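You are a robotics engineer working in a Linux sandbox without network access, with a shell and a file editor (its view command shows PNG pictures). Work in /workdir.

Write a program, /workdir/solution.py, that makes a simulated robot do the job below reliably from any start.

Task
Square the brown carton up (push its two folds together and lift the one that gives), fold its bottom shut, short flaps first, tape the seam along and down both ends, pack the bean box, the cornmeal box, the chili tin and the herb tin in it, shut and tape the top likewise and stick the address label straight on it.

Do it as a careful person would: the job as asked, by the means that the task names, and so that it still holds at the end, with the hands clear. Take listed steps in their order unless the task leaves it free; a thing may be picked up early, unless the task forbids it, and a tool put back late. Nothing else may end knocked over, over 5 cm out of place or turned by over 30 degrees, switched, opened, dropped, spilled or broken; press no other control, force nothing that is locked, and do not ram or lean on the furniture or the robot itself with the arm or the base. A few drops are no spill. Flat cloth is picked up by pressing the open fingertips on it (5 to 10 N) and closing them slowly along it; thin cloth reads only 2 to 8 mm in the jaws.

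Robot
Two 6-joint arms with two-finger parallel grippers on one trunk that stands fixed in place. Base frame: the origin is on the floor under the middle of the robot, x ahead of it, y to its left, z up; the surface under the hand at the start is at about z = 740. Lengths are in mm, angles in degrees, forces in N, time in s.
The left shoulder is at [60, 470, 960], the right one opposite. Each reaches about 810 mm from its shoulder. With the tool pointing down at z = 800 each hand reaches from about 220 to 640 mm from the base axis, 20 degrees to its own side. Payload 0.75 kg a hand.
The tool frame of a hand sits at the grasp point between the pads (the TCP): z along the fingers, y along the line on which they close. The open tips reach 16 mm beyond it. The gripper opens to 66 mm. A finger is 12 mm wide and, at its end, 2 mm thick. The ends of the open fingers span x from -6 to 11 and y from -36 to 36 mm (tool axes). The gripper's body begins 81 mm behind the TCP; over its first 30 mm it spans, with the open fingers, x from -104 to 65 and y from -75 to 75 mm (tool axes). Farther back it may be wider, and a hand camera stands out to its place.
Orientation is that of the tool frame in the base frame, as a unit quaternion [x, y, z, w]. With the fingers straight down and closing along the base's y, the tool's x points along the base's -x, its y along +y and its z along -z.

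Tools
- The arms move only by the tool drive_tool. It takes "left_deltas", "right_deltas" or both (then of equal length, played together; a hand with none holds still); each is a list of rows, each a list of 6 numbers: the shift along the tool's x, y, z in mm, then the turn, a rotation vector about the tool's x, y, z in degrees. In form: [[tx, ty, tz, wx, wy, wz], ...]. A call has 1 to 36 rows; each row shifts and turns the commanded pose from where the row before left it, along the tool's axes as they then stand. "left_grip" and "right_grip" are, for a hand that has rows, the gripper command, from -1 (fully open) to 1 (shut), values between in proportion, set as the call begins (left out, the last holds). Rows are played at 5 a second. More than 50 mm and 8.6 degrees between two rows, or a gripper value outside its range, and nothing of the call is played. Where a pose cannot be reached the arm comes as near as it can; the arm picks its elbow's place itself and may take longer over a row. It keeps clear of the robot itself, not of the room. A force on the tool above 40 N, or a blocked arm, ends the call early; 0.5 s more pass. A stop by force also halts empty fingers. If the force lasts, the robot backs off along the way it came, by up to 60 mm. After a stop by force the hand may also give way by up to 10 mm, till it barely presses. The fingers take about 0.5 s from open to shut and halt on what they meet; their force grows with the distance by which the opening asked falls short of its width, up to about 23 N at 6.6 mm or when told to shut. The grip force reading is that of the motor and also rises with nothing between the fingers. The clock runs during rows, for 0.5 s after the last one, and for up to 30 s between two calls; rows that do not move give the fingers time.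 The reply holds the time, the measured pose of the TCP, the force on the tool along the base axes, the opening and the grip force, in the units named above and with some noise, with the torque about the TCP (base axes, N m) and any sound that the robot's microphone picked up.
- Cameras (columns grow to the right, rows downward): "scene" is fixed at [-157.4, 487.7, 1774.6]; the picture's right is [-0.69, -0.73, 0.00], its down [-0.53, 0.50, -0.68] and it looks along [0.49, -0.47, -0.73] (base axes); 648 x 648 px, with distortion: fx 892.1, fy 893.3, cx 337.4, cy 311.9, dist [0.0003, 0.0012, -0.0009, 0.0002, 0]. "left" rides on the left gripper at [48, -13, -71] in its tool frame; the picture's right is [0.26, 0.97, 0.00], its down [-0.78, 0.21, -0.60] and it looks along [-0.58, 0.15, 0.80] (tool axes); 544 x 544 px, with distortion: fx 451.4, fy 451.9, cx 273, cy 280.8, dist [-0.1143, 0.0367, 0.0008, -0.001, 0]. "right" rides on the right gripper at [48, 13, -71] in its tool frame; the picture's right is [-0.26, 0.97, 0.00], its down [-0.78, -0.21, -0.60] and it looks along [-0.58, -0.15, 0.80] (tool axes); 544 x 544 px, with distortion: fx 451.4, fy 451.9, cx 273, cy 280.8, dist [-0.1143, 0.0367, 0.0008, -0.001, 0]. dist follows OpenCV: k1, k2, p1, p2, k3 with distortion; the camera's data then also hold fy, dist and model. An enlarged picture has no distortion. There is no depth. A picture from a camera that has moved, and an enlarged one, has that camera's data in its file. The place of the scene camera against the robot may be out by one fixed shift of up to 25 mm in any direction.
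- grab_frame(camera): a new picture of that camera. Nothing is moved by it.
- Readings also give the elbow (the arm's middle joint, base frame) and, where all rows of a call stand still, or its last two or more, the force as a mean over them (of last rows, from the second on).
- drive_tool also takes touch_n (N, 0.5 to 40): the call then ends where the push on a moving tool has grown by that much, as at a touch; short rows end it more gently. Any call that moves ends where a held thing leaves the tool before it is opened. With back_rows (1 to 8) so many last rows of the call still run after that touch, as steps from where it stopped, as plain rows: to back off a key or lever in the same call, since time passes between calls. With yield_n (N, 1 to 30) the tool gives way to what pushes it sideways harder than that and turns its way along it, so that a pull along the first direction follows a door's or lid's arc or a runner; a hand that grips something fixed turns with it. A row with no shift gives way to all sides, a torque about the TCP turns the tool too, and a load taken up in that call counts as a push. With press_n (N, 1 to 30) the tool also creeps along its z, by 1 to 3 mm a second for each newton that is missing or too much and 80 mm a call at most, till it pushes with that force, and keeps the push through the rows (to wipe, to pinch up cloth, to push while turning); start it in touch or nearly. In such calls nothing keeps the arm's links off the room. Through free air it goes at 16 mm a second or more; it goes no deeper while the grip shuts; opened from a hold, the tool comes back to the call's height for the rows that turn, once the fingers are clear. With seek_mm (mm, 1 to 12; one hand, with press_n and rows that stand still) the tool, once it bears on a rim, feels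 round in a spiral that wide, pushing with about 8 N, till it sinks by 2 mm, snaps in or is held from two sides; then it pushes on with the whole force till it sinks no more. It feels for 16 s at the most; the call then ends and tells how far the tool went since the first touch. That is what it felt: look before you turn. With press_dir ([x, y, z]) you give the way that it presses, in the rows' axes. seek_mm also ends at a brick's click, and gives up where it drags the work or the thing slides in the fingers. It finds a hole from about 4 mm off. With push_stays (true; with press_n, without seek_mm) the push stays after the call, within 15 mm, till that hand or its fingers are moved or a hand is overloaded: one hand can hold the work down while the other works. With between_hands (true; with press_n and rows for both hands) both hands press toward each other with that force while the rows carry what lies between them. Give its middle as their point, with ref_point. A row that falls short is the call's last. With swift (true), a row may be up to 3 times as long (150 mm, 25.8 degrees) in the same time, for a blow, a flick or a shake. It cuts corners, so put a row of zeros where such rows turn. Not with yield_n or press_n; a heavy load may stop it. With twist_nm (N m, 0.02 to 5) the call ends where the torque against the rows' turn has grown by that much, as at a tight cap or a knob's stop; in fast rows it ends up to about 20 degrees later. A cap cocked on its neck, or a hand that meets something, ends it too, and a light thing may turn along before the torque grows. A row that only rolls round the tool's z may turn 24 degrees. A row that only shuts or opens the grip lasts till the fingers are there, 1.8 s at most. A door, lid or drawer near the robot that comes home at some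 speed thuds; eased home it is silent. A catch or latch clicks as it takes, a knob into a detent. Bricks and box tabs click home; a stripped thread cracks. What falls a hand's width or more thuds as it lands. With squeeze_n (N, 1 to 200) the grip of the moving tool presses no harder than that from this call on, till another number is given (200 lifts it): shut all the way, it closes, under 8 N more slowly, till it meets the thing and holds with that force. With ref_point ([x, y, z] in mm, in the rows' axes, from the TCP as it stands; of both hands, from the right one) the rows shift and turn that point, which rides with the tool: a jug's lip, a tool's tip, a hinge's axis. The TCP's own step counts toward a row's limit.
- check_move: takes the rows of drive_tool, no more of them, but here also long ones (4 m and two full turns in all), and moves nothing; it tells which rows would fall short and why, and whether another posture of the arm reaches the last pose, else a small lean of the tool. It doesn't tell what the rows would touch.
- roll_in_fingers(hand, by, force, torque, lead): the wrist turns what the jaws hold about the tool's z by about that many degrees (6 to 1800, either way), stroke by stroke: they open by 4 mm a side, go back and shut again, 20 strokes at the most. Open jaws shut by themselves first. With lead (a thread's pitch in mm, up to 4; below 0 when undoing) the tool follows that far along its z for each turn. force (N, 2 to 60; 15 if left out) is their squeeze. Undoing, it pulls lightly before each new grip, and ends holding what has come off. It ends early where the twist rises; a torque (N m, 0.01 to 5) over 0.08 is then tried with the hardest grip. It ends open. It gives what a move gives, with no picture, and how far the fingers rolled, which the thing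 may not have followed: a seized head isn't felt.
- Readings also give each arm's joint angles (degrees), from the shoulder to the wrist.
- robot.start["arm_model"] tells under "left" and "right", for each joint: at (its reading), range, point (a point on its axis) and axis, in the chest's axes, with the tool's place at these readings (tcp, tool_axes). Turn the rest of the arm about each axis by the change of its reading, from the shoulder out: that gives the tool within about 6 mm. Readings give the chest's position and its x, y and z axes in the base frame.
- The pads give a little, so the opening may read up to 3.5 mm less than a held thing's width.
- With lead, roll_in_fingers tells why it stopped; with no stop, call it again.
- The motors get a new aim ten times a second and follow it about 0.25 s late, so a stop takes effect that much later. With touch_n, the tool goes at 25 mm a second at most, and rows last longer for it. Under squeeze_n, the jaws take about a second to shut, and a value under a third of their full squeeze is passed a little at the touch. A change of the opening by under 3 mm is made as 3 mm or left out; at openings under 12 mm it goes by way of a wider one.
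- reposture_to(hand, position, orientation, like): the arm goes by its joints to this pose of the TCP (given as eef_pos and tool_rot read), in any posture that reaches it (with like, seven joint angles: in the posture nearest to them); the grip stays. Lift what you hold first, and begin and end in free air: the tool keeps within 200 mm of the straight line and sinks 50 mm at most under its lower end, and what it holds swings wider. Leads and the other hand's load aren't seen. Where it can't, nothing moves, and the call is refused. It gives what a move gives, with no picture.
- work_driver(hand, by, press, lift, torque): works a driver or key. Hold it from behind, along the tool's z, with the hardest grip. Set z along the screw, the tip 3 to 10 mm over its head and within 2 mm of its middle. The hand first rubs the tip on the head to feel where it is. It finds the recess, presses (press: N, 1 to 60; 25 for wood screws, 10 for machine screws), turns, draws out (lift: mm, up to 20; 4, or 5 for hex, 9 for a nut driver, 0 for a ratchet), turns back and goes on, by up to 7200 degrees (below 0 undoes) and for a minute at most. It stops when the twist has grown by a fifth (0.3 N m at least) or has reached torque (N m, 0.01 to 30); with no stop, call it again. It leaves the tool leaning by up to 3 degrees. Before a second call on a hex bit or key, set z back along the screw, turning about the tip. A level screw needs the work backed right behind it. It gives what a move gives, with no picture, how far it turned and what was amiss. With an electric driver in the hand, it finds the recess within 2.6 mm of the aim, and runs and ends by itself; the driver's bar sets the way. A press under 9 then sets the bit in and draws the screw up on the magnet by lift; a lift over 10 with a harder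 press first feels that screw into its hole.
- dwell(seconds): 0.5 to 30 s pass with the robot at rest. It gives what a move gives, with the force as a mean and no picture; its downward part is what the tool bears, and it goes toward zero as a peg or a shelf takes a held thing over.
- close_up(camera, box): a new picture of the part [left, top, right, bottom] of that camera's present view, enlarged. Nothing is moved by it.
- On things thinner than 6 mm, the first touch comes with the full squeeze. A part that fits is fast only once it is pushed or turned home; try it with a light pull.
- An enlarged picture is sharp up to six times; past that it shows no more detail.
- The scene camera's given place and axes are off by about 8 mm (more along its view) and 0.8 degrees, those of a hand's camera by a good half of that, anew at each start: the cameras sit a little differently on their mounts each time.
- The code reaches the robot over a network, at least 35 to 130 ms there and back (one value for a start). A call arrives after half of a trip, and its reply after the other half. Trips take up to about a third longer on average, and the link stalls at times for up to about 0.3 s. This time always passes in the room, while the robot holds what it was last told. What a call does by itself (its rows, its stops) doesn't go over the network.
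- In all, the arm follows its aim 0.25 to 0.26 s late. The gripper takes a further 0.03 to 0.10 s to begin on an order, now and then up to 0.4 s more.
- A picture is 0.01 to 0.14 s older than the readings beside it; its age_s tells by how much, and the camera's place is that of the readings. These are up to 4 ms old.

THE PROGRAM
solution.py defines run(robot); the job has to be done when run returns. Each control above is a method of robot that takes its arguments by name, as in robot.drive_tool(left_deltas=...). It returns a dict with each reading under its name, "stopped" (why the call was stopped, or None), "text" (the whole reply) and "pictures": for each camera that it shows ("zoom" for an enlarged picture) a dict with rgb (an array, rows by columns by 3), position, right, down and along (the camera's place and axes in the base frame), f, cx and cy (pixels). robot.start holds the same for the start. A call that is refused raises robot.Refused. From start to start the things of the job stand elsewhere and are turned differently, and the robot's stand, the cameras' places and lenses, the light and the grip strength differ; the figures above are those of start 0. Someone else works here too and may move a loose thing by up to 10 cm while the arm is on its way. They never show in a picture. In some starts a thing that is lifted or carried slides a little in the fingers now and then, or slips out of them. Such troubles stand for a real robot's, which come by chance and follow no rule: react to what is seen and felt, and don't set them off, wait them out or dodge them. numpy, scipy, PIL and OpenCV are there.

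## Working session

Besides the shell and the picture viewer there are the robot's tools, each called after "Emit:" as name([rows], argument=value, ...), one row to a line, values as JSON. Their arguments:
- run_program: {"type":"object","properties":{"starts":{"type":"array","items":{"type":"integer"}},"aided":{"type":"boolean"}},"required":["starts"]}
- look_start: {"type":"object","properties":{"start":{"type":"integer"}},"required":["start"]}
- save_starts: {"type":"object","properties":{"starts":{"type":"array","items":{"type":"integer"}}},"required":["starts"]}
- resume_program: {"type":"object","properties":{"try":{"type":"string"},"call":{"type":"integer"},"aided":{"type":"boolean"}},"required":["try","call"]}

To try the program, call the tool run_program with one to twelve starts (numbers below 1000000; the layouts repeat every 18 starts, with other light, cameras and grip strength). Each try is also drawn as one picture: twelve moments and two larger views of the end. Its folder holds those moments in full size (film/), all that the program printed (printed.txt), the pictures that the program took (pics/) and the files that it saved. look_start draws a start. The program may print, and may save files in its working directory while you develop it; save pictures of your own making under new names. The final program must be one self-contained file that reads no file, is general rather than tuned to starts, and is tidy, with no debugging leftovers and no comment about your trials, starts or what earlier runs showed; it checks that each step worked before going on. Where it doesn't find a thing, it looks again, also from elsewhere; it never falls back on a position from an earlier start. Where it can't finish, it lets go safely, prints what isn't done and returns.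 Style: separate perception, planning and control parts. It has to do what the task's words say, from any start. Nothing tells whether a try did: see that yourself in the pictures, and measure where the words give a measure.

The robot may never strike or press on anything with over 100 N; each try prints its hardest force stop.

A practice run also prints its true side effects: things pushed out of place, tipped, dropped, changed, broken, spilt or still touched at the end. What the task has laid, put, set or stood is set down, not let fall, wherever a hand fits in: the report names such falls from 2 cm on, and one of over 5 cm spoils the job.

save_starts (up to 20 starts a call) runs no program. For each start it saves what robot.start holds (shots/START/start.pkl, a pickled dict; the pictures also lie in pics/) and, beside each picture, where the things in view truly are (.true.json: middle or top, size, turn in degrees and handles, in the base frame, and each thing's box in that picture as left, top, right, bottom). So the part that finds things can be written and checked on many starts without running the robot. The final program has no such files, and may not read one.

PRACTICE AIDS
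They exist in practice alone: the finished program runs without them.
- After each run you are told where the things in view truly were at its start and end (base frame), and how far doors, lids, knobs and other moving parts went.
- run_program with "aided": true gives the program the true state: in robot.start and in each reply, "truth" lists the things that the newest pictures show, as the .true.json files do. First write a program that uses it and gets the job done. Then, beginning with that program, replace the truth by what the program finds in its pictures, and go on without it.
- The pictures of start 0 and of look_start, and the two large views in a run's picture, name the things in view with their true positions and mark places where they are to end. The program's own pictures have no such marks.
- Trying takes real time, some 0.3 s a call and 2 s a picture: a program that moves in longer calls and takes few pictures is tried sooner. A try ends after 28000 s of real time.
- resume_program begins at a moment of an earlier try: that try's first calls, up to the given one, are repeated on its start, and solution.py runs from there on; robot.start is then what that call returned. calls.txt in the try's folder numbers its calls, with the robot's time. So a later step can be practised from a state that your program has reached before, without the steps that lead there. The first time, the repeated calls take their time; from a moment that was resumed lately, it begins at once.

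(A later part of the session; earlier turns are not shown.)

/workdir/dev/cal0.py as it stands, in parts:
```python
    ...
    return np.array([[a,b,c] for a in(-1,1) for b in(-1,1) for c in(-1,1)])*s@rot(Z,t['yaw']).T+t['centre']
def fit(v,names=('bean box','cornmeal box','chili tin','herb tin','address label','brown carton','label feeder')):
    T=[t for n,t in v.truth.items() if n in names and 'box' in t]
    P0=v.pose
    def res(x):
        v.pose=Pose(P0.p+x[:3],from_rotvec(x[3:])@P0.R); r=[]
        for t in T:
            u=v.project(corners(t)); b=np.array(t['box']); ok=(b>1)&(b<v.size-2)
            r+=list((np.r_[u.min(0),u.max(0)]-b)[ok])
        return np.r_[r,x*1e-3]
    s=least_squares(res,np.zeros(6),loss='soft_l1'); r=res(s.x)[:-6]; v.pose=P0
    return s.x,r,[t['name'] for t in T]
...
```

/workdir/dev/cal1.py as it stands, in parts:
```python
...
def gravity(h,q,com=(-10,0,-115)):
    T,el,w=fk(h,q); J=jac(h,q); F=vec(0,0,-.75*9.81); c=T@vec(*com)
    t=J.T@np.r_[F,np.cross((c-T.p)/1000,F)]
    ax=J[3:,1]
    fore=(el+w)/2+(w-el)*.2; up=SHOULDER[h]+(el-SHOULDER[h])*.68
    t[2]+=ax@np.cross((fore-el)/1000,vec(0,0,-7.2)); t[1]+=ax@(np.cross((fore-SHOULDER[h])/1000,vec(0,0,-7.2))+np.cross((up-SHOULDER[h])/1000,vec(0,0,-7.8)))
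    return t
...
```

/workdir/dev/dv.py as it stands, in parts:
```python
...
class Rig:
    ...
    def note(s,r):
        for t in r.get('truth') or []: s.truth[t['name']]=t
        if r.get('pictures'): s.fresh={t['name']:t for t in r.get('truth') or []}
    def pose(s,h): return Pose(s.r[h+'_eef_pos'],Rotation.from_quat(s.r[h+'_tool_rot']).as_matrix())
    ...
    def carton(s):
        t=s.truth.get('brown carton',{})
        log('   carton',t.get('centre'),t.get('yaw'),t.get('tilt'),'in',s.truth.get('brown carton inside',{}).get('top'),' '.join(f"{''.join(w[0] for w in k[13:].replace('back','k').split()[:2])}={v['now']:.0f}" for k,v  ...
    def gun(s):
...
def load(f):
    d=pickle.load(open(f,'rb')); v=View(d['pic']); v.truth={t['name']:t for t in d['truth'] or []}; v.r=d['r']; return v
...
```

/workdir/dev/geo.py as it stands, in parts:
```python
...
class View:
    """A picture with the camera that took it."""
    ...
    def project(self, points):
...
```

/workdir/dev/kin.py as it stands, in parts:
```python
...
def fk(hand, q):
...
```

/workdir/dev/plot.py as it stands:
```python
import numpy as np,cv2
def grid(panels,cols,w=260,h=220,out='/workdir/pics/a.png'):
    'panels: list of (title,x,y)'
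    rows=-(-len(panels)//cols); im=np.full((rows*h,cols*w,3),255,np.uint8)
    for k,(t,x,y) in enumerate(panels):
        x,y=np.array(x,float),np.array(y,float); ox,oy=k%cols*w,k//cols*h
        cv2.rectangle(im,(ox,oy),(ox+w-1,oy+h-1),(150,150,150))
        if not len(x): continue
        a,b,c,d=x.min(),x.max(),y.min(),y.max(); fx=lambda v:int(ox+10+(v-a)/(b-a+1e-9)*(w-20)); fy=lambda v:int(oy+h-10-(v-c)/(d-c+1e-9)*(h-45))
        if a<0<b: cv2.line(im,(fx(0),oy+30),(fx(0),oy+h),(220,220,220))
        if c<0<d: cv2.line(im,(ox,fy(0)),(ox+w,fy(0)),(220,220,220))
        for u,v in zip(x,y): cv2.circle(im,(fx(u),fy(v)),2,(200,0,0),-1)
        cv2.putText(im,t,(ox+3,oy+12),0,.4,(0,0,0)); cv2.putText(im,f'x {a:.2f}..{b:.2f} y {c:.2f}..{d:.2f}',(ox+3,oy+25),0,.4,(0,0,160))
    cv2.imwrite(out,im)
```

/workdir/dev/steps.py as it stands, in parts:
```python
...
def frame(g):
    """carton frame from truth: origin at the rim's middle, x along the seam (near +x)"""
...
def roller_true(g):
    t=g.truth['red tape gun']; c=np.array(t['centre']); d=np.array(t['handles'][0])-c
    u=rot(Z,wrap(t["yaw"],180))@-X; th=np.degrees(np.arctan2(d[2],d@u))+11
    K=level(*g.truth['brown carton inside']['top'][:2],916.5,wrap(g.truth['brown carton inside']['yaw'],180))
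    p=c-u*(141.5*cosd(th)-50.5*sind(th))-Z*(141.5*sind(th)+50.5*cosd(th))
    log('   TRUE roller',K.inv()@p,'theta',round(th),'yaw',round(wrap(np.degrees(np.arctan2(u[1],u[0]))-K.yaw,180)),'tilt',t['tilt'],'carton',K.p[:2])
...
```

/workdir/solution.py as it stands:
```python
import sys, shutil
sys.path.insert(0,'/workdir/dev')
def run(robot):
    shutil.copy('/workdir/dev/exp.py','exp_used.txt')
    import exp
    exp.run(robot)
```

View /workdir/pics/a.jpg

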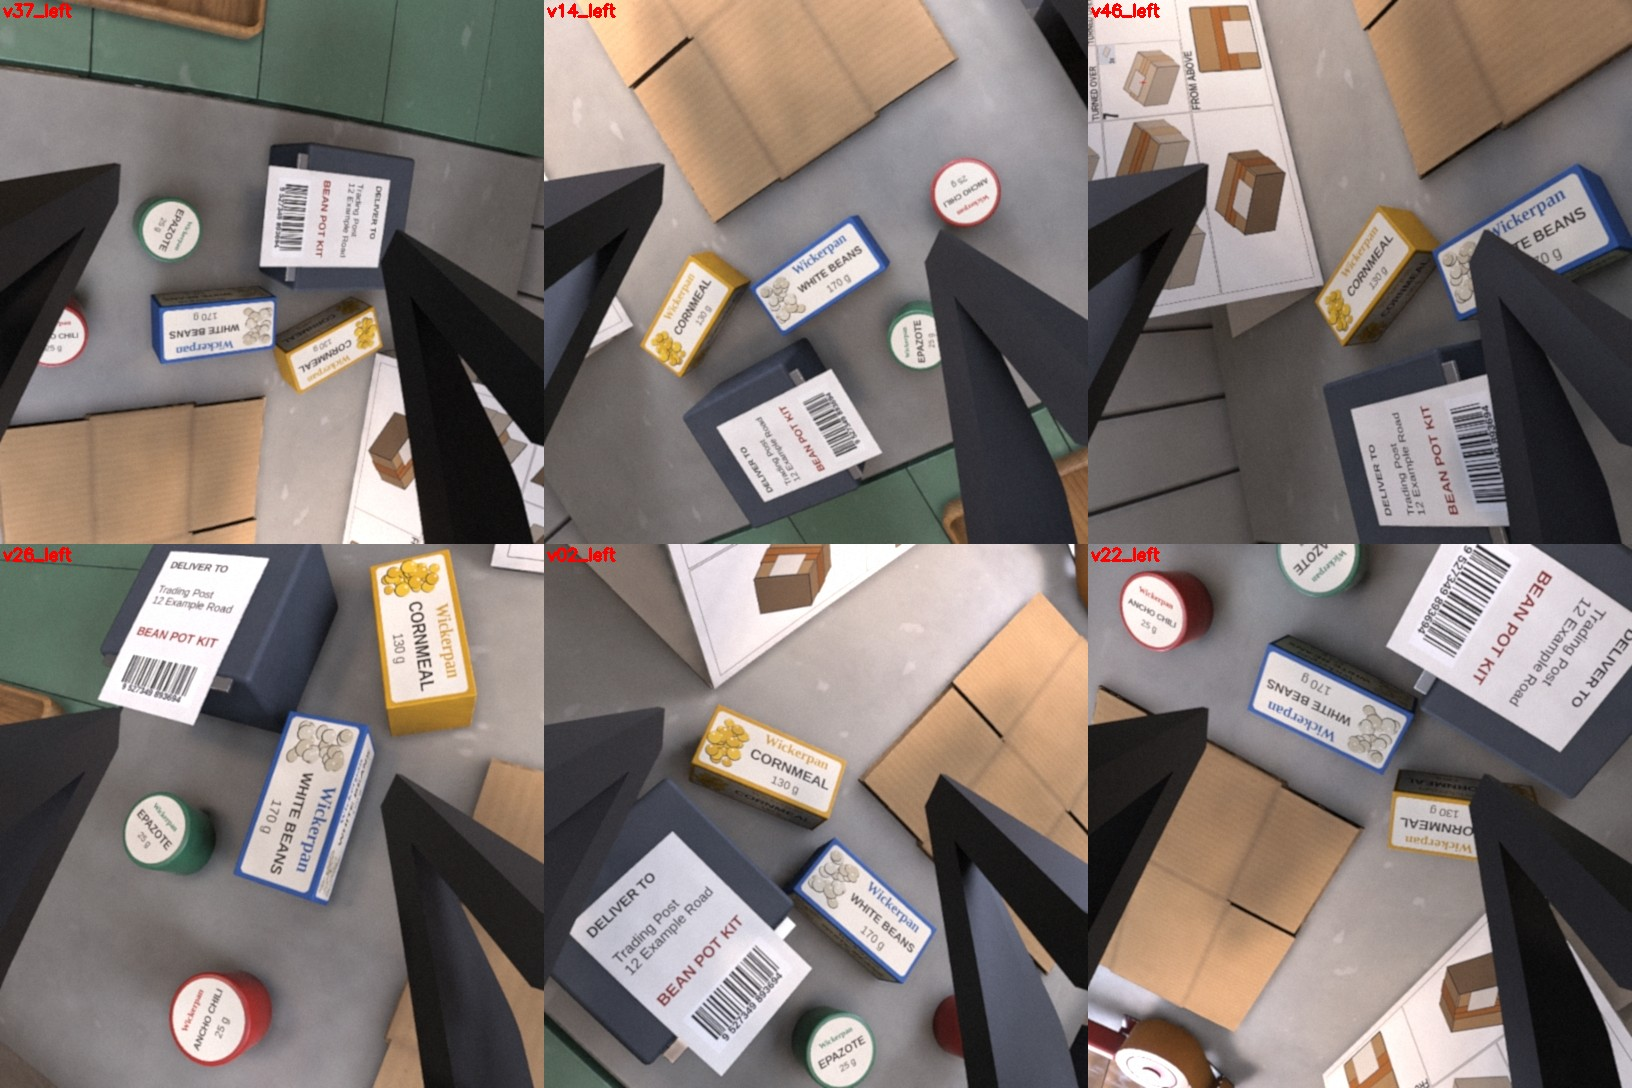

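```bash
mkdir -p /workdir/parts && cd /workdir && cat > parts/00_head.py <<'E'
"""Squares a carton up, tapes its bottom, packs it, tapes its top and labels it.

The file has five parts: geometry, models (of the arms and of the things), perception, planning and control; the
job that uses them comes last. Lengths are in mm, angles in degrees and forces in N, all in the base frame.
"""
import itertools
from collections import namedtuple

import cv2
import numpy as np
from scipy import ndimage, sparse
from scipy.sparse.csgraph import dijkstra
from scipy.spatial.transform import Rotation


class Trouble(Exception):
    """A step did not go as planned."""
E
cat > parts/10_geometry.py <<'E'
# ======================================================================================================================
# Geometry
# ======================================================================================================================

X, Y, Z = np.eye(3)


def vec(*parts):
    return np.array(parts, float)


def norm(v):
    return np.linalg.norm(v, axis=-1)


def unit(v):
    v = np.asarray(v, float)
    return v / np.maximum(norm(v), 1e-12)[..., None]


def sind(angle):
    return np.sin(np.radians(angle))


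def cosd(angle):
    return np.cos(np.radians(angle))


def heading(v):
    return np.degrees(np.arctan2(v[1], v[0]))


def wrap(angle, period=360.0):
    return (angle + period / 2) % period - period / 2


def rot(axis, angle):
    """Rotation matrix about a unit axis; one for each angle where several are given."""
    x, y, z = axis
    skew = np.array([[0, -z, y], [z, 0, -x], [-y, x, 0]])
    angle = np.asarray(angle, float)[..., None, None]
    return np.eye(3) + sind(angle) * skew + (1 - cosd(angle)) * (skew @ skew)


def rotvec(matrix):
    return Rotation.from_matrix(matrix).as_rotvec(degrees=True)


def from_rotvec(v):
    return rot(unit(v), norm(v))


def axes(z, x=None, y=None):
    """The rotation with this z whose x (or y) lies nearest to the hint."""
    z = unit(z)
    x = np.cross(y, z) if x is None else np.asarray(x, float)
    x = unit(x - z * (x @ z))
    return np.stack([x, np.cross(z, x), z], 1)


def lean(toward, angle):
    """Straight down, swung by an angle toward a level direction."""
    return unit(toward) * sind(angle) - Z * cosd(angle)


class Pose:
    """A rigid frame with origin p and axes R. With @ it carries another frame, or points, into its parent's axes."""

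    def __init__(self, p=(0, 0, 0), R=None):
        self.p = np.array(p, float)
        self.R = np.eye(3) if R is None else np.array(R, float)

    def __matmul__(self, other):
        if isinstance(other, Pose):
            return Pose(self.p + self.R @ other.p, self.R @ other.R)
        return np.asarray(other, float) @ self.R.T + self.p

    x = property(lambda self: self.R[:, 0])
    y = property(lambda self: self.R[:, 1])
    z = property(lambda self: self.R[:, 2])
    yaw = property(lambda self: heading(self.x))

    def inv(self):
        return Pose(-self.R.T @ self.p, self.R.T)

    def moved(self, shift):
        return Pose(self.p + shift, self.R)

    def ahead(self, distance):
        return self.moved(self.z * distance)

    def turned(self, axis, angle, about=None):
        about = self.p if about is None else about
        turn = rot(axis, angle)
        return Pose(about + turn @ (self.p - about), turn @ self.R)

    def blend(self, other, share):
        return Pose(self.p + share * (other.p - self.p), self.R @ from_rotvec(share * rotvec(self.R.T @ other.R)))

    def gap(self, other):
        """The distance and the angle to another frame."""
        cosine = (np.sum(self.R * other.R) - 1) / 2
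        return norm(other.p - self.p), np.degrees(np.arccos(np.clip(cosine, -1, 1)))


def level(x, y, z, yaw=0.0):
    return Pose((x, y, z), rot(Z, yaw))


def nudge(six):
    """The frame for a shift and a rotation vector."""
    return Pose(six[:3], from_rotvec(six[3:6]))


class Box:
    """A block between two corners in a frame."""

    def __init__(self, frame, low, high):
        self.pose = frame @ Pose((vec(*low) + high) / 2)
        self.half = np.abs(vec(*high) - low) / 2

    def distance(self, points):
        """How far points lie outside; negative inside."""
        beyond = np.abs((points - self.pose.p) @ self.pose.R) - self.half
        return norm(np.maximum(beyond, 0)) + np.minimum(beyond.max(-1), 0)

    def corners(self):
        return self.pose @ (np.array(list(itertools.product((-1, 1), repeat=3))) * self.half)

    def balls(self, size=18):
        """Rows of centre and radius that fill the block."""
        radius = min(size, max(self.half.min(), 6))
        spans = [np.linspace(-s, s, int(np.ceil(s / radius)) + 1) for s in np.maximum(self.half - radius, 0)]
        centres = self.pose @ np.array(list(itertools.product(*spans)))
        return np.c_[centres, np.full(len(centres), 1.15 * radius)]
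E
cat > parts/20_arm.py <<'E'
# ======================================================================================================================
# Models: the arms
# ======================================================================================================================

HANDS = ("left", "right")
SIDE = {"left": 1, "right": -1}
OTHER = {"left": "right", "right": "left"}
JOINT_RANGE = np.array([[-175, 175], [-104, 70], [2, 178], [-175, 175], [-105, 126], [-175, 175]], float)
FULL_OPENING = 66.0
FINGERTIP = vec(2.5, 0, 16)
FINGER_SLOPE = 0.293


class Chain:
    """Kinematics of one arm. Joint angles are the six that move, from the shoulder to the wrist."""

    UPPER, FORE, TOOL, CRANK = 305.9, 300.0, 200.0, 11.3

    def __init__(self, hand):
        self.sense = -SIDE[hand]
        self.shoulder = vec(60, 470 * SIDE[hand], 960)

    def links(self, q):
        """Elbow, wrist, tool point, tool axes and joint axes, for one posture or an array of them."""
        q = np.moveaxis(np.asarray(q, float), -1, 0)
        base = rot(Z, self.sense * q[0])
        fore = base @ rot(Y, q[1] + q[2] - 90)
        bent = fore @ rot(X, self.sense * q[3]) @ rot(Y, q[4])
        tool = bent @ rot(X, self.sense * q[5]) @ rot(Y, 90)
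        elbow = self.shoulder + (base @ rot(Y, q[1] + self.CRANK))[..., 2] * self.UPPER
        wrist = elbow + fore[..., 0] * self.FORE
        spins = [self.sense * base[..., 2], base[..., 1], base[..., 1],
                 self.sense * fore[..., 0], bent[..., 1], self.sense * bent[..., 0]]
        return elbow, wrist, wrist + tool[..., 2] * self.TOOL, tool, spins

    def pose(self, q):
        return Pose(*self.links(q)[2:4])

    def solve(self, pose, bend=1):
        """The elbow-up posture for a tool pose with the wrist bent one way; None out of reach."""
        span = pose.p - pose.z * self.TOOL - self.shoulder
        length = norm(span)
        if not 60 < length < self.UPPER + self.FORE - 1:
            return None
        slant = np.degrees(np.arccos(span[2] / length))
        upper, fore = (np.degrees(np.arccos((a * a + length ** 2 - b * b) / (2 * a * length)))
                       for a, b in ((self.UPPER, self.FORE), (self.FORE, self.UPPER)))
        m = (rot(Z, heading(span)) @ rot(Y, slant + fore - 90)).T @ pose.R @ rot(Y, -90)
        wrist = np.degrees([self.sense * np.arctan2(bend * m[1, 0], -bend * m[2, 0]),
                            bend * np.arccos(np.clip(m[0, 0], -1, 1)),
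                            self.sense * np.arctan2(bend * m[0, 1], bend * m[0, 2])])
        return vec(self.sense * heading(span), slant - upper - self.CRANK, upper + fore + self.CRANK, *wrist)

    def torques(self, q, force, point):
        """Joint torques (N m) of a force on the hand."""
        elbow, wrist, _, _, spins = self.links(q)
        pivots = np.array([self.shoulder, self.shoulder, elbow, wrist, wrist, wrist])
        return np.sum(np.cross(point - pivots, force) * spins, 1) / 1000

    def own_weight(self, q):
        """Joint torques (N m) of the arm's own weight."""
        elbow, wrist, point, tool, _ = self.links(q)
        masses = ((7.8, self.shoulder + 0.68 * (elbow - self.shoulder), 2), (7.2, elbow + 0.7 * (wrist - elbow), 3),
                  (7.4, point + tool @ vec(-10, 0, -115), 6))
        return sum(self.torques(q, -weight * Z, at) * (np.arange(6) < joints) for weight, at, joints in masses)

    def balls(self, q, tool_balls):
        """Centres (postures, balls, 3) and radii of balls that cover the arm and what rides on the tool."""
        elbow, wrist, point, tool, _ = self.links(np.atleast_2d(q))
        centres = [self.shoulder + share * (elbow - self.shoulder) for share in (0.55, 0.8, 1.0)]
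        centres += [elbow + share * (wrist - elbow) for share in np.linspace(0.15, 1, 7)]
        riding = point[:, None] + tool_balls[:, :3] @ tool.transpose(0, 2, 1)
        return np.concatenate([np.stack(centres, 1), riding], 1), np.r_[[48] * 3, [40] * 7, tool_balls[:, 3]]


def slack(q):
    """Degrees to the nearest joint limit, or to the straight wrist where the arm loses a freedom."""
    if q is None:
        return -np.inf
    return min((q - JOINT_RANGE[:, 0]).min(), (JOINT_RANGE[:, 1] - q).min(), abs(q[4]) - 6, q[2] - 20)


def gripper_balls(hand, opening):
    """Rows of centre and radius, in tool axes, that cover the gripper."""
    finger = [(2.5 + side * x, y, z, radius) for side in (-1, 1) for x, y, z, radius in
              ((3, 2, 12, 4), (5, 3, 3, 6), (7, 5, -9, 8), (10, 8, -24, 10), (13, 11, -42, 13), (8, 10, -61, 13))]
    balls = [(x, side * (y + opening / 2), z, radius) for x, y, z, radius in finger for side in (-1, 1)]
    balls += [(0, y, -81, 17) for y in np.linspace(-60, 60, 7)]
    balls += [(48, -13 * SIDE[hand], -80, 19), (30, -8 * SIDE[hand], -92, 18), (-82, 0, -117, 28), (-48, 0, -125, 20),
              (-5, 0, -112, 33), (-5, 0, -148, 35)]
    return np.array(balls, float)


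def camera_mount(hand):
    """The nominal frame of a hand's camera in tool axes."""
    side = SIDE[hand]
    return Pose((48, -13 * side, -71), axes((-0.58, 0.15 * side, 0.80), x=(0.26 * side, 0.97, 0)))
E
cat > parts/60_control.py <<'E'
# ======================================================================================================================
# Control
# ======================================================================================================================

Push = namedtuple("Push", "pose force point")
Load = namedtuple("Load", "balls weight centre")


class Stopped(Trouble):
    """The robot ended a move early."""


class Arm:
    """One arm: its calibration, where it is meant to be, and the command that gets its soft joints there."""

    GIVE = vec(0.77, 0.29, 0.29, 0.85, 0.45, 1.0)
    SAG = vec(0, 0.135, 0.16, 0.85, 0.55, 1.0)
    FRICTION = vec(0.2, 0.43, 0.44, 0.22, 0.1, 0.3)

    def __init__(self, hand):
        self.hand = hand
        self.nominal, self.chain = Chain(hand), Chain(hand)
        self.offsets, self.mount = np.zeros(6), Pose()
        self.q = self.command = self.load = None
        self.opening = FULL_OPENING
        self.strain, self.lead, self.trim = np.zeros((3, 6))
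        self.adrift = True

    @property
    def aim(self):
        return self.chain.pose(self.q)

    def tool_balls(self):
        balls = gripper_balls(self.hand, self.opening)
        return balls if self.load is None else np.r_[balls, self.load.balls]

    def waypoint(self, goal, before):
        """Joint angles and the strain beyond them for a Pose, a Push or a posture."""
        if isinstance(goal, np.ndarray):
            return np.r_[goal, np.zeros(6)]
        q = self.chain.solve(goal.pose if isinstance(goal, Push) else goal, np.sign(before[4]))
        if slack(q) < -3:
            raise Trouble(f"a pose is out of the {self.hand} arm's reach")
        strain = self.GIVE * self.chain.torques(q, goal.force, goal.point) if isinstance(goal, Push) else np.zeros(6)
        return np.r_[q, strain]

    def between(self, first, last, straight, count):
        """Waypoints after the first up to the last, along a straight line of the tool or of the joints."""
        shares = np.arange(1, count + 1) / count
        points = first + shares[:, None] * (last - first)
        if straight:
            start, end = self.chain.pose(first[:6]), self.chain.pose(last[:6])
            points[:, :6] = [self.waypoint(start.blend(end, share), first)[:6] for share in shares]
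        return points

    def setting(self, q):
        """The joint command that holds a true posture against the weight of the arm and of its load."""
        sag = self.SAG * self.chain.own_weight(q)
        if self.load is not None:
            sag += self.GIVE * self.chain.torques(q, -self.load.weight * Z, self.chain.pose(q) @ self.load.centre)
        return q - self.offsets - sag + self.trim

    def order(self, point):
        """Takes a waypoint on as the aim; gives the pose to command, with a lead against the joints' friction."""
        self.lead = np.clip(self.lead + 4 * (point[:6] - self.q), -self.FRICTION, self.FRICTION)
        self.q, self.strain = point[:6], point[6:]
        return self.nominal.pose(self.setting(self.q) + self.strain + self.lead)

    def row_to(self, command):
        step = self.command.inv() @ command
        self.command = command
        return np.r_[step.p, rotvec(step.R)].tolist()


class Hands:
    """Moves both arms in calibrated coordinates and keeps the newest readings."""

    ROWS, ROW_SHIFT, ROW_TURN = 36, 48.0, 8.3

    def __init__(self, robot):
        self.robot, self.reply = robot, robot.start
        self.arms = {hand: Arm(hand) for hand in HANDS}
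        self.sounds = ""
        for hand in HANDS:
            self.adopt(hand)

    def joints_read(self, hand):
        return np.delete(vec(*self.reply[hand + "_joint angles"]), 2)

    def joints(self, hand):
        return self.joints_read(hand) + self.arms[hand].offsets

    def pose(self, hand):
        return self.arms[hand].chain.pose(self.joints(hand))

    def force(self, hand):
        return vec(*self.reply[hand + "_ft_force"])

    def opening(self, hand):
        return self.reply[hand + "_opening"]

    def call(self, tool, **arguments):
        try:
            self.reply = getattr(self.robot, tool)(**arguments)
        except self.robot.Refused as refusal:
            raise Trouble(f"{tool} was refused: {refusal}") from refusal
        self.sounds += str(self.reply.get("heard") or "") + " "
        return self.reply

    def adopt(self, hand):
        """Goes on from where the arm is read to be, when its command is not known."""
        arm = self.arms[hand]
        arm.q, arm.command, arm.adrift = self.joints(hand), arm.nominal.pose(self.joints_read(hand)), True
        arm.strain, arm.lead, arm.trim = np.zeros((3, 6))

    def anchor(self, hand, q=None):
        """Goes by the joints to a posture in free air, which also makes the command known again."""
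        arm = self.arms[hand]
        q = arm.q if q is None else q
        setting = arm.setting(q)
        command = arm.nominal.pose(setting)
        self.call("reposture_to", hand=hand, position=command.p.tolist(), like=np.insert(setting, 2, 0).tolist(),
                  orientation=Rotation.from_matrix(command.R).as_quat().tolist())
        arm.q, arm.command, arm.adrift = q, command, False
        arm.strain, arm.lead = np.zeros((2, 6))

    def move(self, goals, step=30.0, turn=6.0, hold=0, opening=None, **options):
        """Takes each named hand through its goals, both in step: straight to a Pose or Push, by joints to a posture.

        A row goes no farther than step and turn; hold adds still rows; opening gives hands a new opening at the start.
        """
        goals = {hand: way if isinstance(way, list) else [way] for hand, way in goals.items()}
        tracks = {hand: [np.r_[self.arms[hand].q, self.arms[hand].strain]] for hand in goals}
        for leg in range(max(map(len, goals.values()))):
            legs, count = {}, 1
            for hand, way in goals.items():
                arm, goal, first = self.arms[hand], way[min(leg, len(way) - 1)], tracks[hand][-1]
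                legs[hand] = first, arm.waypoint(goal, first), not isinstance(goal, np.ndarray)
                probe = np.r_[[first], arm.between(*legs[hand], 4)]
                poses = [arm.chain.pose(point[:6] + point[6:]) for point in probe]
                shift, angle = 4 * np.max([a.gap(b) for a, b in zip(poses, poses[1:])], 0)
                swing = 4 * np.abs(np.diff(probe[:, :6], axis=0)).max()
                count = max(count, int(np.ceil(max(shift / step, angle / turn, swing / 12) - 0.01)))
            for hand in goals:
                tracks[hand] += list(self.arms[hand].between(*legs[hand], count))
        for hand, track in tracks.items():
            if np.abs(np.diff(np.array(track)[:, :6], axis=0)).max() > 60:
                raise Trouble(f"the {hand} wrist would have to turn over on the way")
        self.play({hand: track[1:] + track[-1:] * hold for hand, track in tracks.items()}, opening or {}, options)

    def play(self, tracks, opening, options):
        rows = {hand: [] for hand in tracks}
        for points in zip(*tracks.values()):
            orders = {hand: self.arms[hand].order(point) for hand, point in zip(tracks, points)}
            sizes = [vec(*self.arms[hand].command.gap(order)) / (self.ROW_SHIFT, self.ROW_TURN)
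                     for hand, order in orders.items()]
            for parts in range(int(np.max(sizes)) + 1, 0, -1):
                for hand, order in orders.items():
                    rows[hand].append(self.arms[hand].row_to(self.arms[hand].command.blend(order, 1 / parts)))
        for hand, width in opening.items():
            self.arms[hand].opening = width
            options[hand + "_grip"] = 1 - 2 * width / FULL_OPENING
        for start in range(0, len(next(iter(rows.values()))), self.ROWS):
            reply = self.call("drive_tool", **{hand + "_deltas": rows[hand][start:start + self.ROWS] for hand in rows},
                              **options)
            why = reply["stopped"] or next((key for key in reply if "out of reach" in key), None)
            if why:
                for hand in tracks:
                    self.adopt(hand)
                raise Stopped(why)

    def grip(self, hand, width, **options):
        """Opens or shuts a hand where it is; gives the opening reached."""
        arm = self.arms[hand]
        self.play({hand: [np.r_[arm.q, arm.strain]] * 4}, {hand: width}, options)
        return self.opening(hand)

    def settle(self, *hands):
        """Takes out what the joints fall short by in free air."""
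        for _ in range(2):
            errors = {hand: self.joints(hand) - self.arms[hand].q for hand in hands}
            if all(self.pose(hand).gap(self.arms[hand].aim)[0] < 1.2 for hand in hands):
                return
            for hand, error in errors.items():
                arm, off = self.arms[hand], np.abs(error) > 0.08
                arm.trim = np.clip(arm.trim - 0.8 * error * off, -1, 1)
                arm.lead = np.where(off, -np.sign(error) * arm.FRICTION, arm.lead)
            self.move({hand: self.arms[hand].q for hand in hands}, hold=1)
E
cat > build <<'E'
#!/bin/bash
cd /workdir; first=1; for f in parts/*.py; do [ $first = 1 ] || printf '\n\n'; first=0; cat $f; done > dev/sol.py
E
chmod +x build
cat > /tmp/a.py <<'E'
from dv import *
v=load('runs/066_start11/v46_left.pkl'); 
im=cv2.resize(v.rgb[:300,:240],None,fx=3,fy=3,interpolation=cv2.INTER_CUBIC); cv2.imwrite('pics/a.jpg',np.rot90(im,-1)[:,:,::-1])
import sol
c=sol.Chain('left'); q=vec(30,10,90,10,70,20); print(c.pose(q).p,fk('left',q)[0].p,c.solve(c.pose(q)),c.own_weight(q))
from cal1 import gravity; print(gravity('left',q))
E
./build; ./py /tmp/a.py
```

```text
[426.3 220.8 998.8] [426.3 220.8 998.8] [30. 10. 90. 10. 70. 20.] [ 0.   6.1  3.9 -0.1  0.2  0. ]
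[-0.   6.   3.8 -0.1  0.2  0. ]
```

View /workdir/pics/a.jpg

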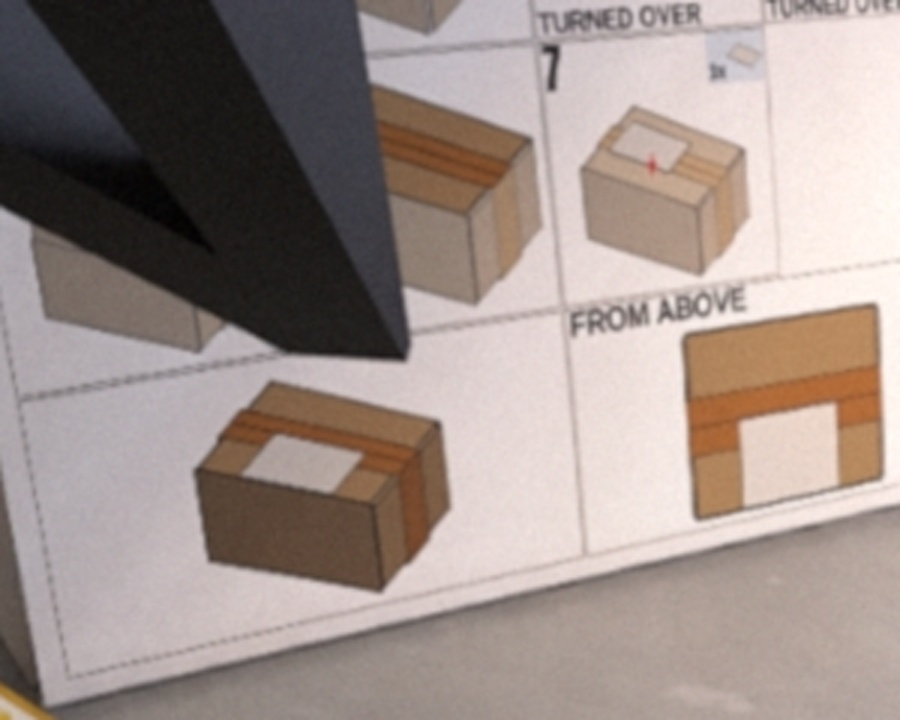

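```bash
cd /workdir && cat > parts/50_routes.py <<'E'
# ======================================================================================================================
# Planning: room for the arms
# ======================================================================================================================

class Space:
    """The free room of one arm among blocks and beside the other arm."""

    MARGIN = 22.0

    def __init__(self, arm, blocks, other=None, opening=None):
        self.arm, self.blocks = arm, blocks
        self.tool = arm.tool_balls(opening)
        self.other = None if other is None else other.chain.balls(other.q, other.tool_balls())

    def clearances(self, postures):
        centres, radii = self.arm.chain.balls(postures, self.tool)
        room = np.min([block.distance(centres) for block in self.blocks], 0)
        if self.other is not None:
            others, sizes = self.other[0][0], self.other[1]
            squares = np.sum(centres ** 2, -1)[..., None] + np.sum(others ** 2, -1) - 2 * centres @ others.T
            room = np.minimum(room, (np.sqrt(np.maximum(squares, 0)) - sizes - 8).min(-1))
        return (room - radii).min(-1)

    def rate(self, poses, enough=MARGIN):
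        """How well a run of tool poses can be done: the least of clearance and joint slack, capped at enough."""
        postures = [self.arm.chain.solve(pose) for pose in poses]
        least = min(map(slack, postures))
        if least < 0 or np.abs(np.diff(postures, axis=0)).max(initial=0) > 100:
            return -1000.0
        reach = min(200 - q[2] for q in postures), min(q[2] - 22 for q in postures)
        return min(enough, 3 * least, 3 * min(reach), self.clearances(postures).min())

    def route(self, goal):
        """Postures to go through, by the joints, from the arm's aim to a goal posture."""
        start, chain = self.arm.q, self.arm.chain
        ends = self.clearances([start, goal])
        nodes = [start, goal]
        for q, rise, back in itertools.product((start, goal), (0, 40, 110, 200), (0, 60)):
            nodes.append(chain.solve(chain.pose(q).ahead(-back).moved(Z * rise)) if rise or back else None)
        chance = np.random.default_rng(0)
        for _ in range(4):
            for share in chance.random(25):
                nodes.append(start + share * (goal - start) + chance.normal(size=6) * (22, 18, 18, 30, 22, 35) - 18 * np.eye(6)[1])
            nodes = nodes[:2] + [q for q in nodes[2:] if slack(q) > 2 and q[4] > 0]
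            way = self.search(np.array(nodes), ends)
            if way is not None:
                return way
        raise Trouble(f"no free way for the {self.arm.hand} arm")

    def search(self, nodes, ends):
        """The shortest chain of free legs from the first node to the second, testing legs only as they are needed."""
        weights = vec(8, 8, 7, 3, 3.5, 1.5)
        lengths = norm((nodes[:, None] - nodes) * weights)

        def free(postures):
            away = norm((postures[:, None] - nodes[:2]) * weights)
            return self.clearances(postures) >= np.minimum(self.MARGIN, (ends - 2 + 0.08 * away).min(1))

        usable = free(nodes)
        costs, passed = (lengths + 60) * np.outer(usable, usable), set()
        for _ in range(150):
            total, before = dijkstra(costs, indices=1, return_predecessors=True)
            if not np.isfinite(total[0]):
                return None
            way = [0]
            while way[-1] != 1:
                way.append(before[way[-1]])
            for a, b in zip(way, way[1:]):
                if (a, b) not in passed and not free(np.linspace(nodes[a], nodes[b], int(lengths[a, b] / 16) + 2)).all():
                    costs[a, b] = costs[b, a] = 0
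                    break
                passed.add((a, b))
            else:
                return list(nodes[way[1:]])
        return None
E
sed -i 's/    def tool_balls(self):/    def tool_balls(self, opening=None):/; s/balls = gripper_balls(self.hand, self.opening)/balls = gripper_balls(self.hand, self.opening if opening is None else opening)/' parts/60_control.py
cat > dev/h.py <<'E'
"""dev harness: logging proxy, checkpoints, scene peeks"""
import pickle, os, sys, time, traceback
from sol import *
import sol, dv
np.set_printoptions(precision=1,suppress=True,linewidth=220)
log=dv.log
CAL11={'left':([-.44,-.64,.27,1.09,-.04,-.37],[3.6,.3,-9.4,-.29,.27,.17]),'right':([.62,-.01,-.62,-1.81,.6,-1.71],[-.4,.06,-1.04,-.41,-.11,-.24])}
class Proxy:
    def __init__(s,robot,calls=0):
        s.r=robot; s.calls=calls; s.start=robot.start; s.Refused=robot.Refused; s.truth={}; s.hands=None; s.quiet=False; s.n=0; s.scene=None; s.tag=''; s.note(robot.start)
    def note(s,r):
        if r.get('pictures'): s.fresh={t['name']:t for t in r.get('truth') or []}; s.truth.update(s.fresh)
    def __getattr__(s,name):
        if name.startswith('__'): raise AttributeError(name)
        def f(**k):
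            r=getattr(s.r,name)(**k); s.calls+=1; s.note(r); H=s.hands
            if name in('drive_tool',) and H and not s.quiet:
                H.reply=r
                for h in HANDS:
                    if h+'_deltas' in k:
                        m=H.pose(h); a=H.arms[h].aim
                        log(f"#{s.calls} {h[0]}",m.p.round().astype(int),'e',m.p-a.p,'F',H.force(h).round().astype(int),'op',r[h+'_opening'],'q',H.joints(h).astype(int),r.get('heard') or '')
            if r.get('stopped'): log('  STOP',s.calls,r['stopped'][:160])
            for x in r:
                if 'out of reach' in x: log('  OOR',s.calls,str(r[x])[:160])
            for c,p in (r.get('pictures') or {}).items():
                s.n+=1; nm=f'v{s.n:03d}_{s.tag or k.get("camera")}'; s.tag=''
                cv2.imwrite(nm+'.jpg',p['rgb'][:,:,::-1],[1,92])
                if k.get('camera')!='scene' and H:
                    pickle.dump(dict(pic=p,truth=r.get('truth'),r={a:b for a,b in r.items() if a not in('pictures','truth')},cam=k.get('camera'),cal={h:(a.offsets,a.mount,a.chain.shoulder) for h,a in H.arms.items()}),open(nm+'.pkl','wb'))
            return r
        return f
    def peek(s,c,rad=250,tag='s'):
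        v=s.scene; u=v.project(c); w=min(324,rad*v.K[0,0]/np.linalg.norm(c-v.pose.p)); u=np.clip(u,w,648-w); s.tag=tag
        s.close_up(camera='scene',box=[int(b) for b in(u[0]-w,u[1]-w,u[0]+w,u[1]+w)])
    def carton(s):
        t=s.truth.get('brown carton',{})
        log('   carton',t.get('centre'),t.get('yaw'),t.get('tilt'),'in',s.truth.get('brown carton inside',{}).get('top'),' '.join(f"{''.join(w[0] for w in k[13:].replace('back','k').split()[:2])}={v['now']:.0f}" for k,v in sorted(s.truth.items()) if 'now' in v))
    def show(s,*names):
        for k,t in s.fresh.items():
            if any(n in k for n in names): log('   ',k,t.get('centre'),t.get('yaw'),t.get('tilt'),t.get('foot_top_z'))
def rig(robot,resume=None):
    """bench for start 11 with its known calibration"""
    P=Proxy(robot,resume[1] if resume else 0); P.scene=dv.View(pickle.load(open('/workdir/shots/11/start.pkl','rb'))['pictures']['scene'])
    H=Hands(P); P.hands=H
    for h,a in H.arms.items():
        a.offsets=vec(*CAL11[h][0]); a.mount=nudge(vec(*CAL11[h][1])); a.chain.shoulder=a.chain.shoulder-Z*3; H.adopt(h); a.opening=H.opening(h)
    return P,H
O=Pose()
ROOM=[Box(O,(200,-900,600),(900,900,740)),Box(O,(-400,-700,0),(190,700,830)),Box(Pose((590,-220,740),rot(Y,25)),(0,-240,0),(100,240,330))]
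def travel(H,h,T,blocks,**k):
    a=H.arms[h]; q=a.chain.solve(T) if isinstance(T,Pose) else T
    if slack(q)<0: raise Trouble(f'unreachable {h} {T.p} {q}')
    if a.adrift: H.anchor(h)
    H.move({h:Space(a,ROOM+blocks,H.arms[OTHER[h]]).route(q)},step=38,turn=7,**k)
E
sed -i 's/v\*.png/v*.jpg/' last; sed -i 's/^def run(robot):/def run(robot):/' solution.py
cat > dev/exp.py <<'E'
from h import *
def run(robot):
    P,H=rig(robot,('058_start11',217)); C=level(385,-107,918.5,9); L=level(502,193,815,0)
    B=[Box(C,(-112,-78,-178),(112,78,0)),Box(L,(-34,-60,-75),(86,60,0)),Box(O,(270,30,740),(610,200,780))]
    def hold(F,t,depth=0): # label frame F, fingers pointing +x, t below level
        R=F.R@axes(lean(X,90-t),y=-Z); return Pose(F@vec(-57+12,0,0)-R@vec(2.5,0,10-depth),R)
    log([H.arms['left'].chain.solve(hold(L,t)) for t in(20,30,40)])
    travel(H,'right',vec(-10,-20,120,0,60,0),B)
    travel(H,'left',hold(L,32).moved(-X*40+Z*10),B,opening={'left':24}); H.settle('left'); P.grab_frame(camera='left'); P.peek(L.p-X*50,150)
    H.move({'left':[hold(L,32).moved(-X*20),hold(L,32)]},step=6); H.settle('left'); P.grab_frame(camera='left'); P.peek(L.p-X*50,110)
    H.grip('left',0); P.grab_frame(camera='left'); P.peek(L.p-X*50,110); P.show('label')
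    for x,z in((0,15),(-15,30),(-30,60),(-40,110)):
        H.move({'left':hold(L,32).moved(vec(x,0,z))},step=5); P.peek(L.p-X*30+Z*z/2,130); P.show('label')
    P.grab_frame(camera='left')
    log(P.calls,[k for k in P.grab_frame(camera='left')],P.truth['address label'])
E
./build
```

```text
(no output)
```

Emit:
resume_program(try="058_start11", call=217, aided=true)

```text
start 11: the program ran to its end; ended at 486 s after 26 calls; force stops 0; side effects: parcel label is still touched; picture: runs/068_start11/film.png
truly, at the start (base frame, mm): brown carton middle [372.0, -107.0, 742.0], turned -90.0 degrees; bean box middle [430.0, 91.0, 760.0], turned -176.0 degrees; brown carton inside top [327.0, -107.0, 818.0], turned -90.0 degrees; cornmeal box middle [554.0, 62.0, 760.0], turned -156.0 degrees; chili tin middle [297.0, 93.0, 760.0], turned 0.0 degrees; herb tin middle [383.0, 175.0, 760.0], turned -113.0 degrees; address label middle [502.0, 193.0, 815.0], turned -90.0 degrees; label feeder middle [528.0, 193.0, 777.0], turned -90.0 degrees; brown carton left bottom flap middle [287.0, -72.0, 748.0], turned to 0.0 degrees (shut 90.0, open 0.0); brown carton left wall middle [372.0, -72.0, 748.0], turned to 2.0 degrees (shut 90.0, open 0.0); brown carton front bottom flap middle [283.0, -107.0, 742.0], turned to 0.0 degrees (shut 90.0, open 0.0); brown carton back wall middle [372.0, -257.0, 751.0], turned to 178.0 degrees (shut 90.0, open 0.0); brown carton back bottom flap middle [283.0, -257.0, 751.0], turned to 0.0 degrees (shut 90.0, open 0.0); brown carton left top flap middle [457.0, -72.0, 748.0], turned to 0.0 degrees (shut 90.0, open 0.0); brown carton front top flap middle [461.0, -107.0, 742.0], turned to 0.0 degrees (shut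 90.0, open 0.0); wooden tray middle [347.0, 440.0, 752.0], turned -90.0 degrees
truly, at the end (base frame, mm): brown carton middle [373.0, -31.0, 866.0], turned -171.0 degrees; bean box middle [430.0, 91.0, 760.0], turned -176.0 degrees; brown carton inside top [385.0, -107.0, 911.0], turned -171.0 degrees; chili tin middle [297.0, 93.0, 760.0], turned 0.0 degrees; herb tin middle [383.0, 175.0, 760.0], turned -113.0 degrees; address label middle [450.0, 193.0, 890.0], turned -89.0 degrees; label feeder middle [528.0, 193.0, 777.0], turned -90.0 degrees; red tape gun middle [391.0, -486.0, 769.0], turned 3.0 degrees; brown carton front bottom flap middle [379.0, -69.0, 917.0], turned to 90.4 degrees (shut 90.0, open 0.0); brown carton front top flap middle [374.0, -35.0, 778.0], turned to 6.0 degrees (shut 90.0, open 0.0); brown carton left wall middle [496.0, -89.0, 866.0], turned to 89.9 degrees (shut 90.0, open 0.0); wooden tray middle [347.0, 440.0, 752.0], turned -90.0 degrees; brown carton right bottom flap middle [313.0, -119.0, 913.0], turned to 90.4 degrees (shut 90.0, open 0.0); brown carton left top flap middle [495.0, -89.0, 781.0], turned to 1.4 degrees (shut 90.0, open 0.0); brown carton back bottom flap middle [391.0, -145.0, 917.0], turned to 90.3 degrees (shut 90.0, open 0.0); brown carton right wall middle [275.0, -125.0, 866.0], turned to 89.9 degrees (shut 90.0, open 0.0)
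truly, parts that move: brown carton left bottom flap turns from 90 (shut) to 0 (open) degrees: 0 at the start, 0 to 0 on the way, 0 at the end; brown carton left wall turns from 90 (shut) to 0 (open) degrees: 2 at the start, 2 to 89.9 on the way, 89.9 at the end; brown carton front bottom flap turns from 90 (shut) to 0 (open) degrees: 0 at the start, 0 to 90.4 on the way, 90.4 at the end; brown carton back wall turns from 90 (shut) to 0 (open) degrees: 178 at the start, 90.1 to 178 on the way, 90.1 at the end; brown carton back bottom flap turns from 90 (shut) to 0 (open) degrees: 0 at the start, 0 to 90.3 on the way, 90.3 at the end; brown carton left top flap turns from 90 (shut) to 0 (open) degrees: 0 at the start, 0 to 1.4 on the way, 1.4 at the end; brown carton front top flap turns from 90 (shut) to 0 (open) degrees: 0 at the start, 0 to 6 on the way, 6 at the end; brown carton right bottom flap turns from 90 (shut) to 0 (open) degrees: 90.4 at the start, 90.4 to 90.4 on the way, 90.4 at the end
```

```bash
cd /workdir && N=60 W=400 ./last 4 400
```

```text
/workdir/runs/068_start11
[array([  54. ,   36.1,  121.5, -116.6,   58.2, -111.3]), array([  51.9,   30.9,  120.6, -108.7,   46. , -121.5]), array([  49.3,   27.3,  117.9,  -94.2,   35.6, -138.1])]
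#219 r [ 373 -526 1018] e [ 0.2 -1.3 -1.1] F [ 0  0 -2] op 32.5 q [-10 -20 120   0  59   0] 
#221 l [409 196 830] e [ 0.8  0.6 -0.8] F [ 0 -1  0] op 23.4 q [  56   26  125 -102   46 -122] 
#222 l [408 196 829] e [-0.5  0.4 -1.1] F [-1  2  2] op 23.4 q [  57   26  125 -102   47 -123] 
#223 l [408 194 830] e [-0.3 -1.9 -0.4] F [ 0 -1 -2] op 23.4 q [  57   26  125 -102   46 -122] 
#226 l [449 194 822] e [ 0.1 -1.5  1.2] F [-2  2  2] op 23.4 q [  51   29  120 -106   43 -124] 
#227 l [449 194 820] e [ 0.5 -1.1 -0.6] F [0 0 1] op 23.4 q [  51   30  119 -106   43 -124] 
#228 l [447 197 818] e [-1.1  1.4 -2.5] F [ 2 -2 -2] op 23.4 q [  51   30  120 -106   43 -123] 
#231 l [451 197 834] e [ 2.7  1.4 13.5] F [-4  3 10] op 0.0 q [  51   28  120 -106   44 -124] 
    address label [505.0, 193.0, 825.0] -89.0 0 [815.0, 834.0]
    label feeder [528.0, 193.0, 777.0] -90.0 0 [740.0, 815.0]
#234 l [450 197 835] e [1.5 1.8 0.2] F [ 3 -3 -1] op 0.0 q [  51   27  120 -104   43 -126] 
    address label [503.0, 194.0, 825.0] -89.0 11 [815.0, 836.0]
    label feeder [528.0, 193.0, 777.0] -90.0 0 [740.0, 815.0]
#236 l [434 197 847] e [ 0.2  1.5 -3. ] F [ 3 -1 -2] op 0.0 q [  53   24  122 -100   43 -129] 
    address label [487.0, 194.0, 831.0] -89.0 15 [815.0, 848.0]
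    label feeder [528.0, 193.0, 777.0] -90.0 0 [740.0, 815.0]
#238 l [419 198 877] e [ 0.3  2.5 -3.7] F [ 2 -2 -3] op 0.0 q [  55   18  124  -94   44 -135] 
    address label [466.0, 194.0, 846.0] -89.0 34 [815.0, 877.0]
    label feeder [528.0, 193.0, 777.0] -90.0 0 [740.0, 815.0]
#240 l [408 197 927] e [-0.3  1.  -3.7] F [ 1  1 -3] op 0.0 q [  56   10  123  -84   45 -148] 
    address label [450.0, 193.0, 890.0] -89.0 45 [851.0, 928.0]
    label feeder [528.0, 193.0, 777.0] -90.0 0 [740.0, 815.0]
242 ['stopped', 'text', 'taken', 'truth', 'pictures'] {'name': 'address label', 'centre': [450.0, 193.0, 890.0], 'size': [76.0, 114.0, 0.0], 'yaw': -89.0, 'tilt': 45, 'foot_top_z': [851.0, 928.0]}Traceback (most recent call last):
  File "/workdir/dev/mont.py", line 9, in <module>
    cv2.imwrite('/workdir/pics/a.jpg',np.vstack([np.hstack(ims[i:i+cols]) for i in range(0,len(ims),cols)]),[1,90])
                                      ~~~~~~~~~^^^^^^^^^^^^^^^^^^^^^^^^^^^^^^^^^^^^^^^^^^^^^^^^^^^^^^^^^^^^
    return _nx.concatenate(arrs, 0, dtype=dtype, casting=casting)
           ~~~~~~~~~~~~~~~^^^^^^^^^^^^^^^^^^^^^^^^^^^^^^^^^^^^^^^
ValueError: need at least one array to concatenate
```

```bash
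cd /workdir && cat dev/mont.py; ls runs/068_start11 runs/068_start11/pics | head -50; cat last
```

```text
import sys,glob,cv2,numpy as np
# usage: mont.py cols size files...
cols=int(sys.argv[1]);size=int(sys.argv[2]);fs=[f for f in sys.argv[3:] if f.endswith(".png")]
ims=[]
for f in fs:
    im=cv2.imread(f);im=cv2.resize(im,(size,size),interpolation=cv2.INTER_AREA if im.shape[0]>size else cv2.INTER_CUBIC)
    cv2.putText(im,f.split('/')[-1][:-4],(3,16),0,.55,(0,0,255),2);ims.append(im)
while len(ims)%cols: ims.append(np.zeros_like(ims[0]))
cv2.imwrite('/workdir/pics/a.jpg',np.vstack([np.hstack(ims[i:i+cols]) for i in range(0,len(ims),cols)]),[1,90])
runs/068_start11:
calls.txt
exp_used.txt
film
film.png
log.txt
pics
printed.txt
solution.py
v001_left.jpg
v001_left.pkl
v002_s.jpg
v003_left.jpg
v003_left.pkl
v004_s.jpg
v005_left.jpg
v005_left.pkl
v006_s.jpg
v007_s.jpg
v008_s.jpg
v009_s.jpg
v010_s.jpg
v011_left.jpg
v011_left.pkl
v012_left.jpg
v012_left.pkl

runs/068_start11/pics:
254_zoom.json
254_zoom.png
261_left.json
261_left.png
262_zoom.json
262_zoom.png
266_left.json
266_left.png
267_zoom.json
267_zoom.png
269_left.json
269_left.png
270_zoom.json
270_zoom.png
272_zoom.json
272_zoom.png
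274_zoom.json
274_zoom.png
277_zoom.json
277_zoom.png
279_zoom.json
279_zoom.png
#!/bin/bash
# last [cols size]: print log of newest run and montage
d=$(ls -d /workdir/runs/* | tail -1); echo $d; cd $d; cut -c1-${W:-230} log.txt | tail -${N:-60}; tail -5 printed.txt | cut -c1-300
if [ -n "$1" ]; then c=$1; s=$2; shift; shift; /workdir/py /workdir/dev/mont.py $c $s ${@:-v*.jpg}; fi
```

```bash
cd /workdir && sed -i 's/f.endswith(".png")/f.endswith((".png",".jpg"))/' dev/mont.py && N=0 ./last 4 400
```

```text
/workdir/runs/068_start11
```

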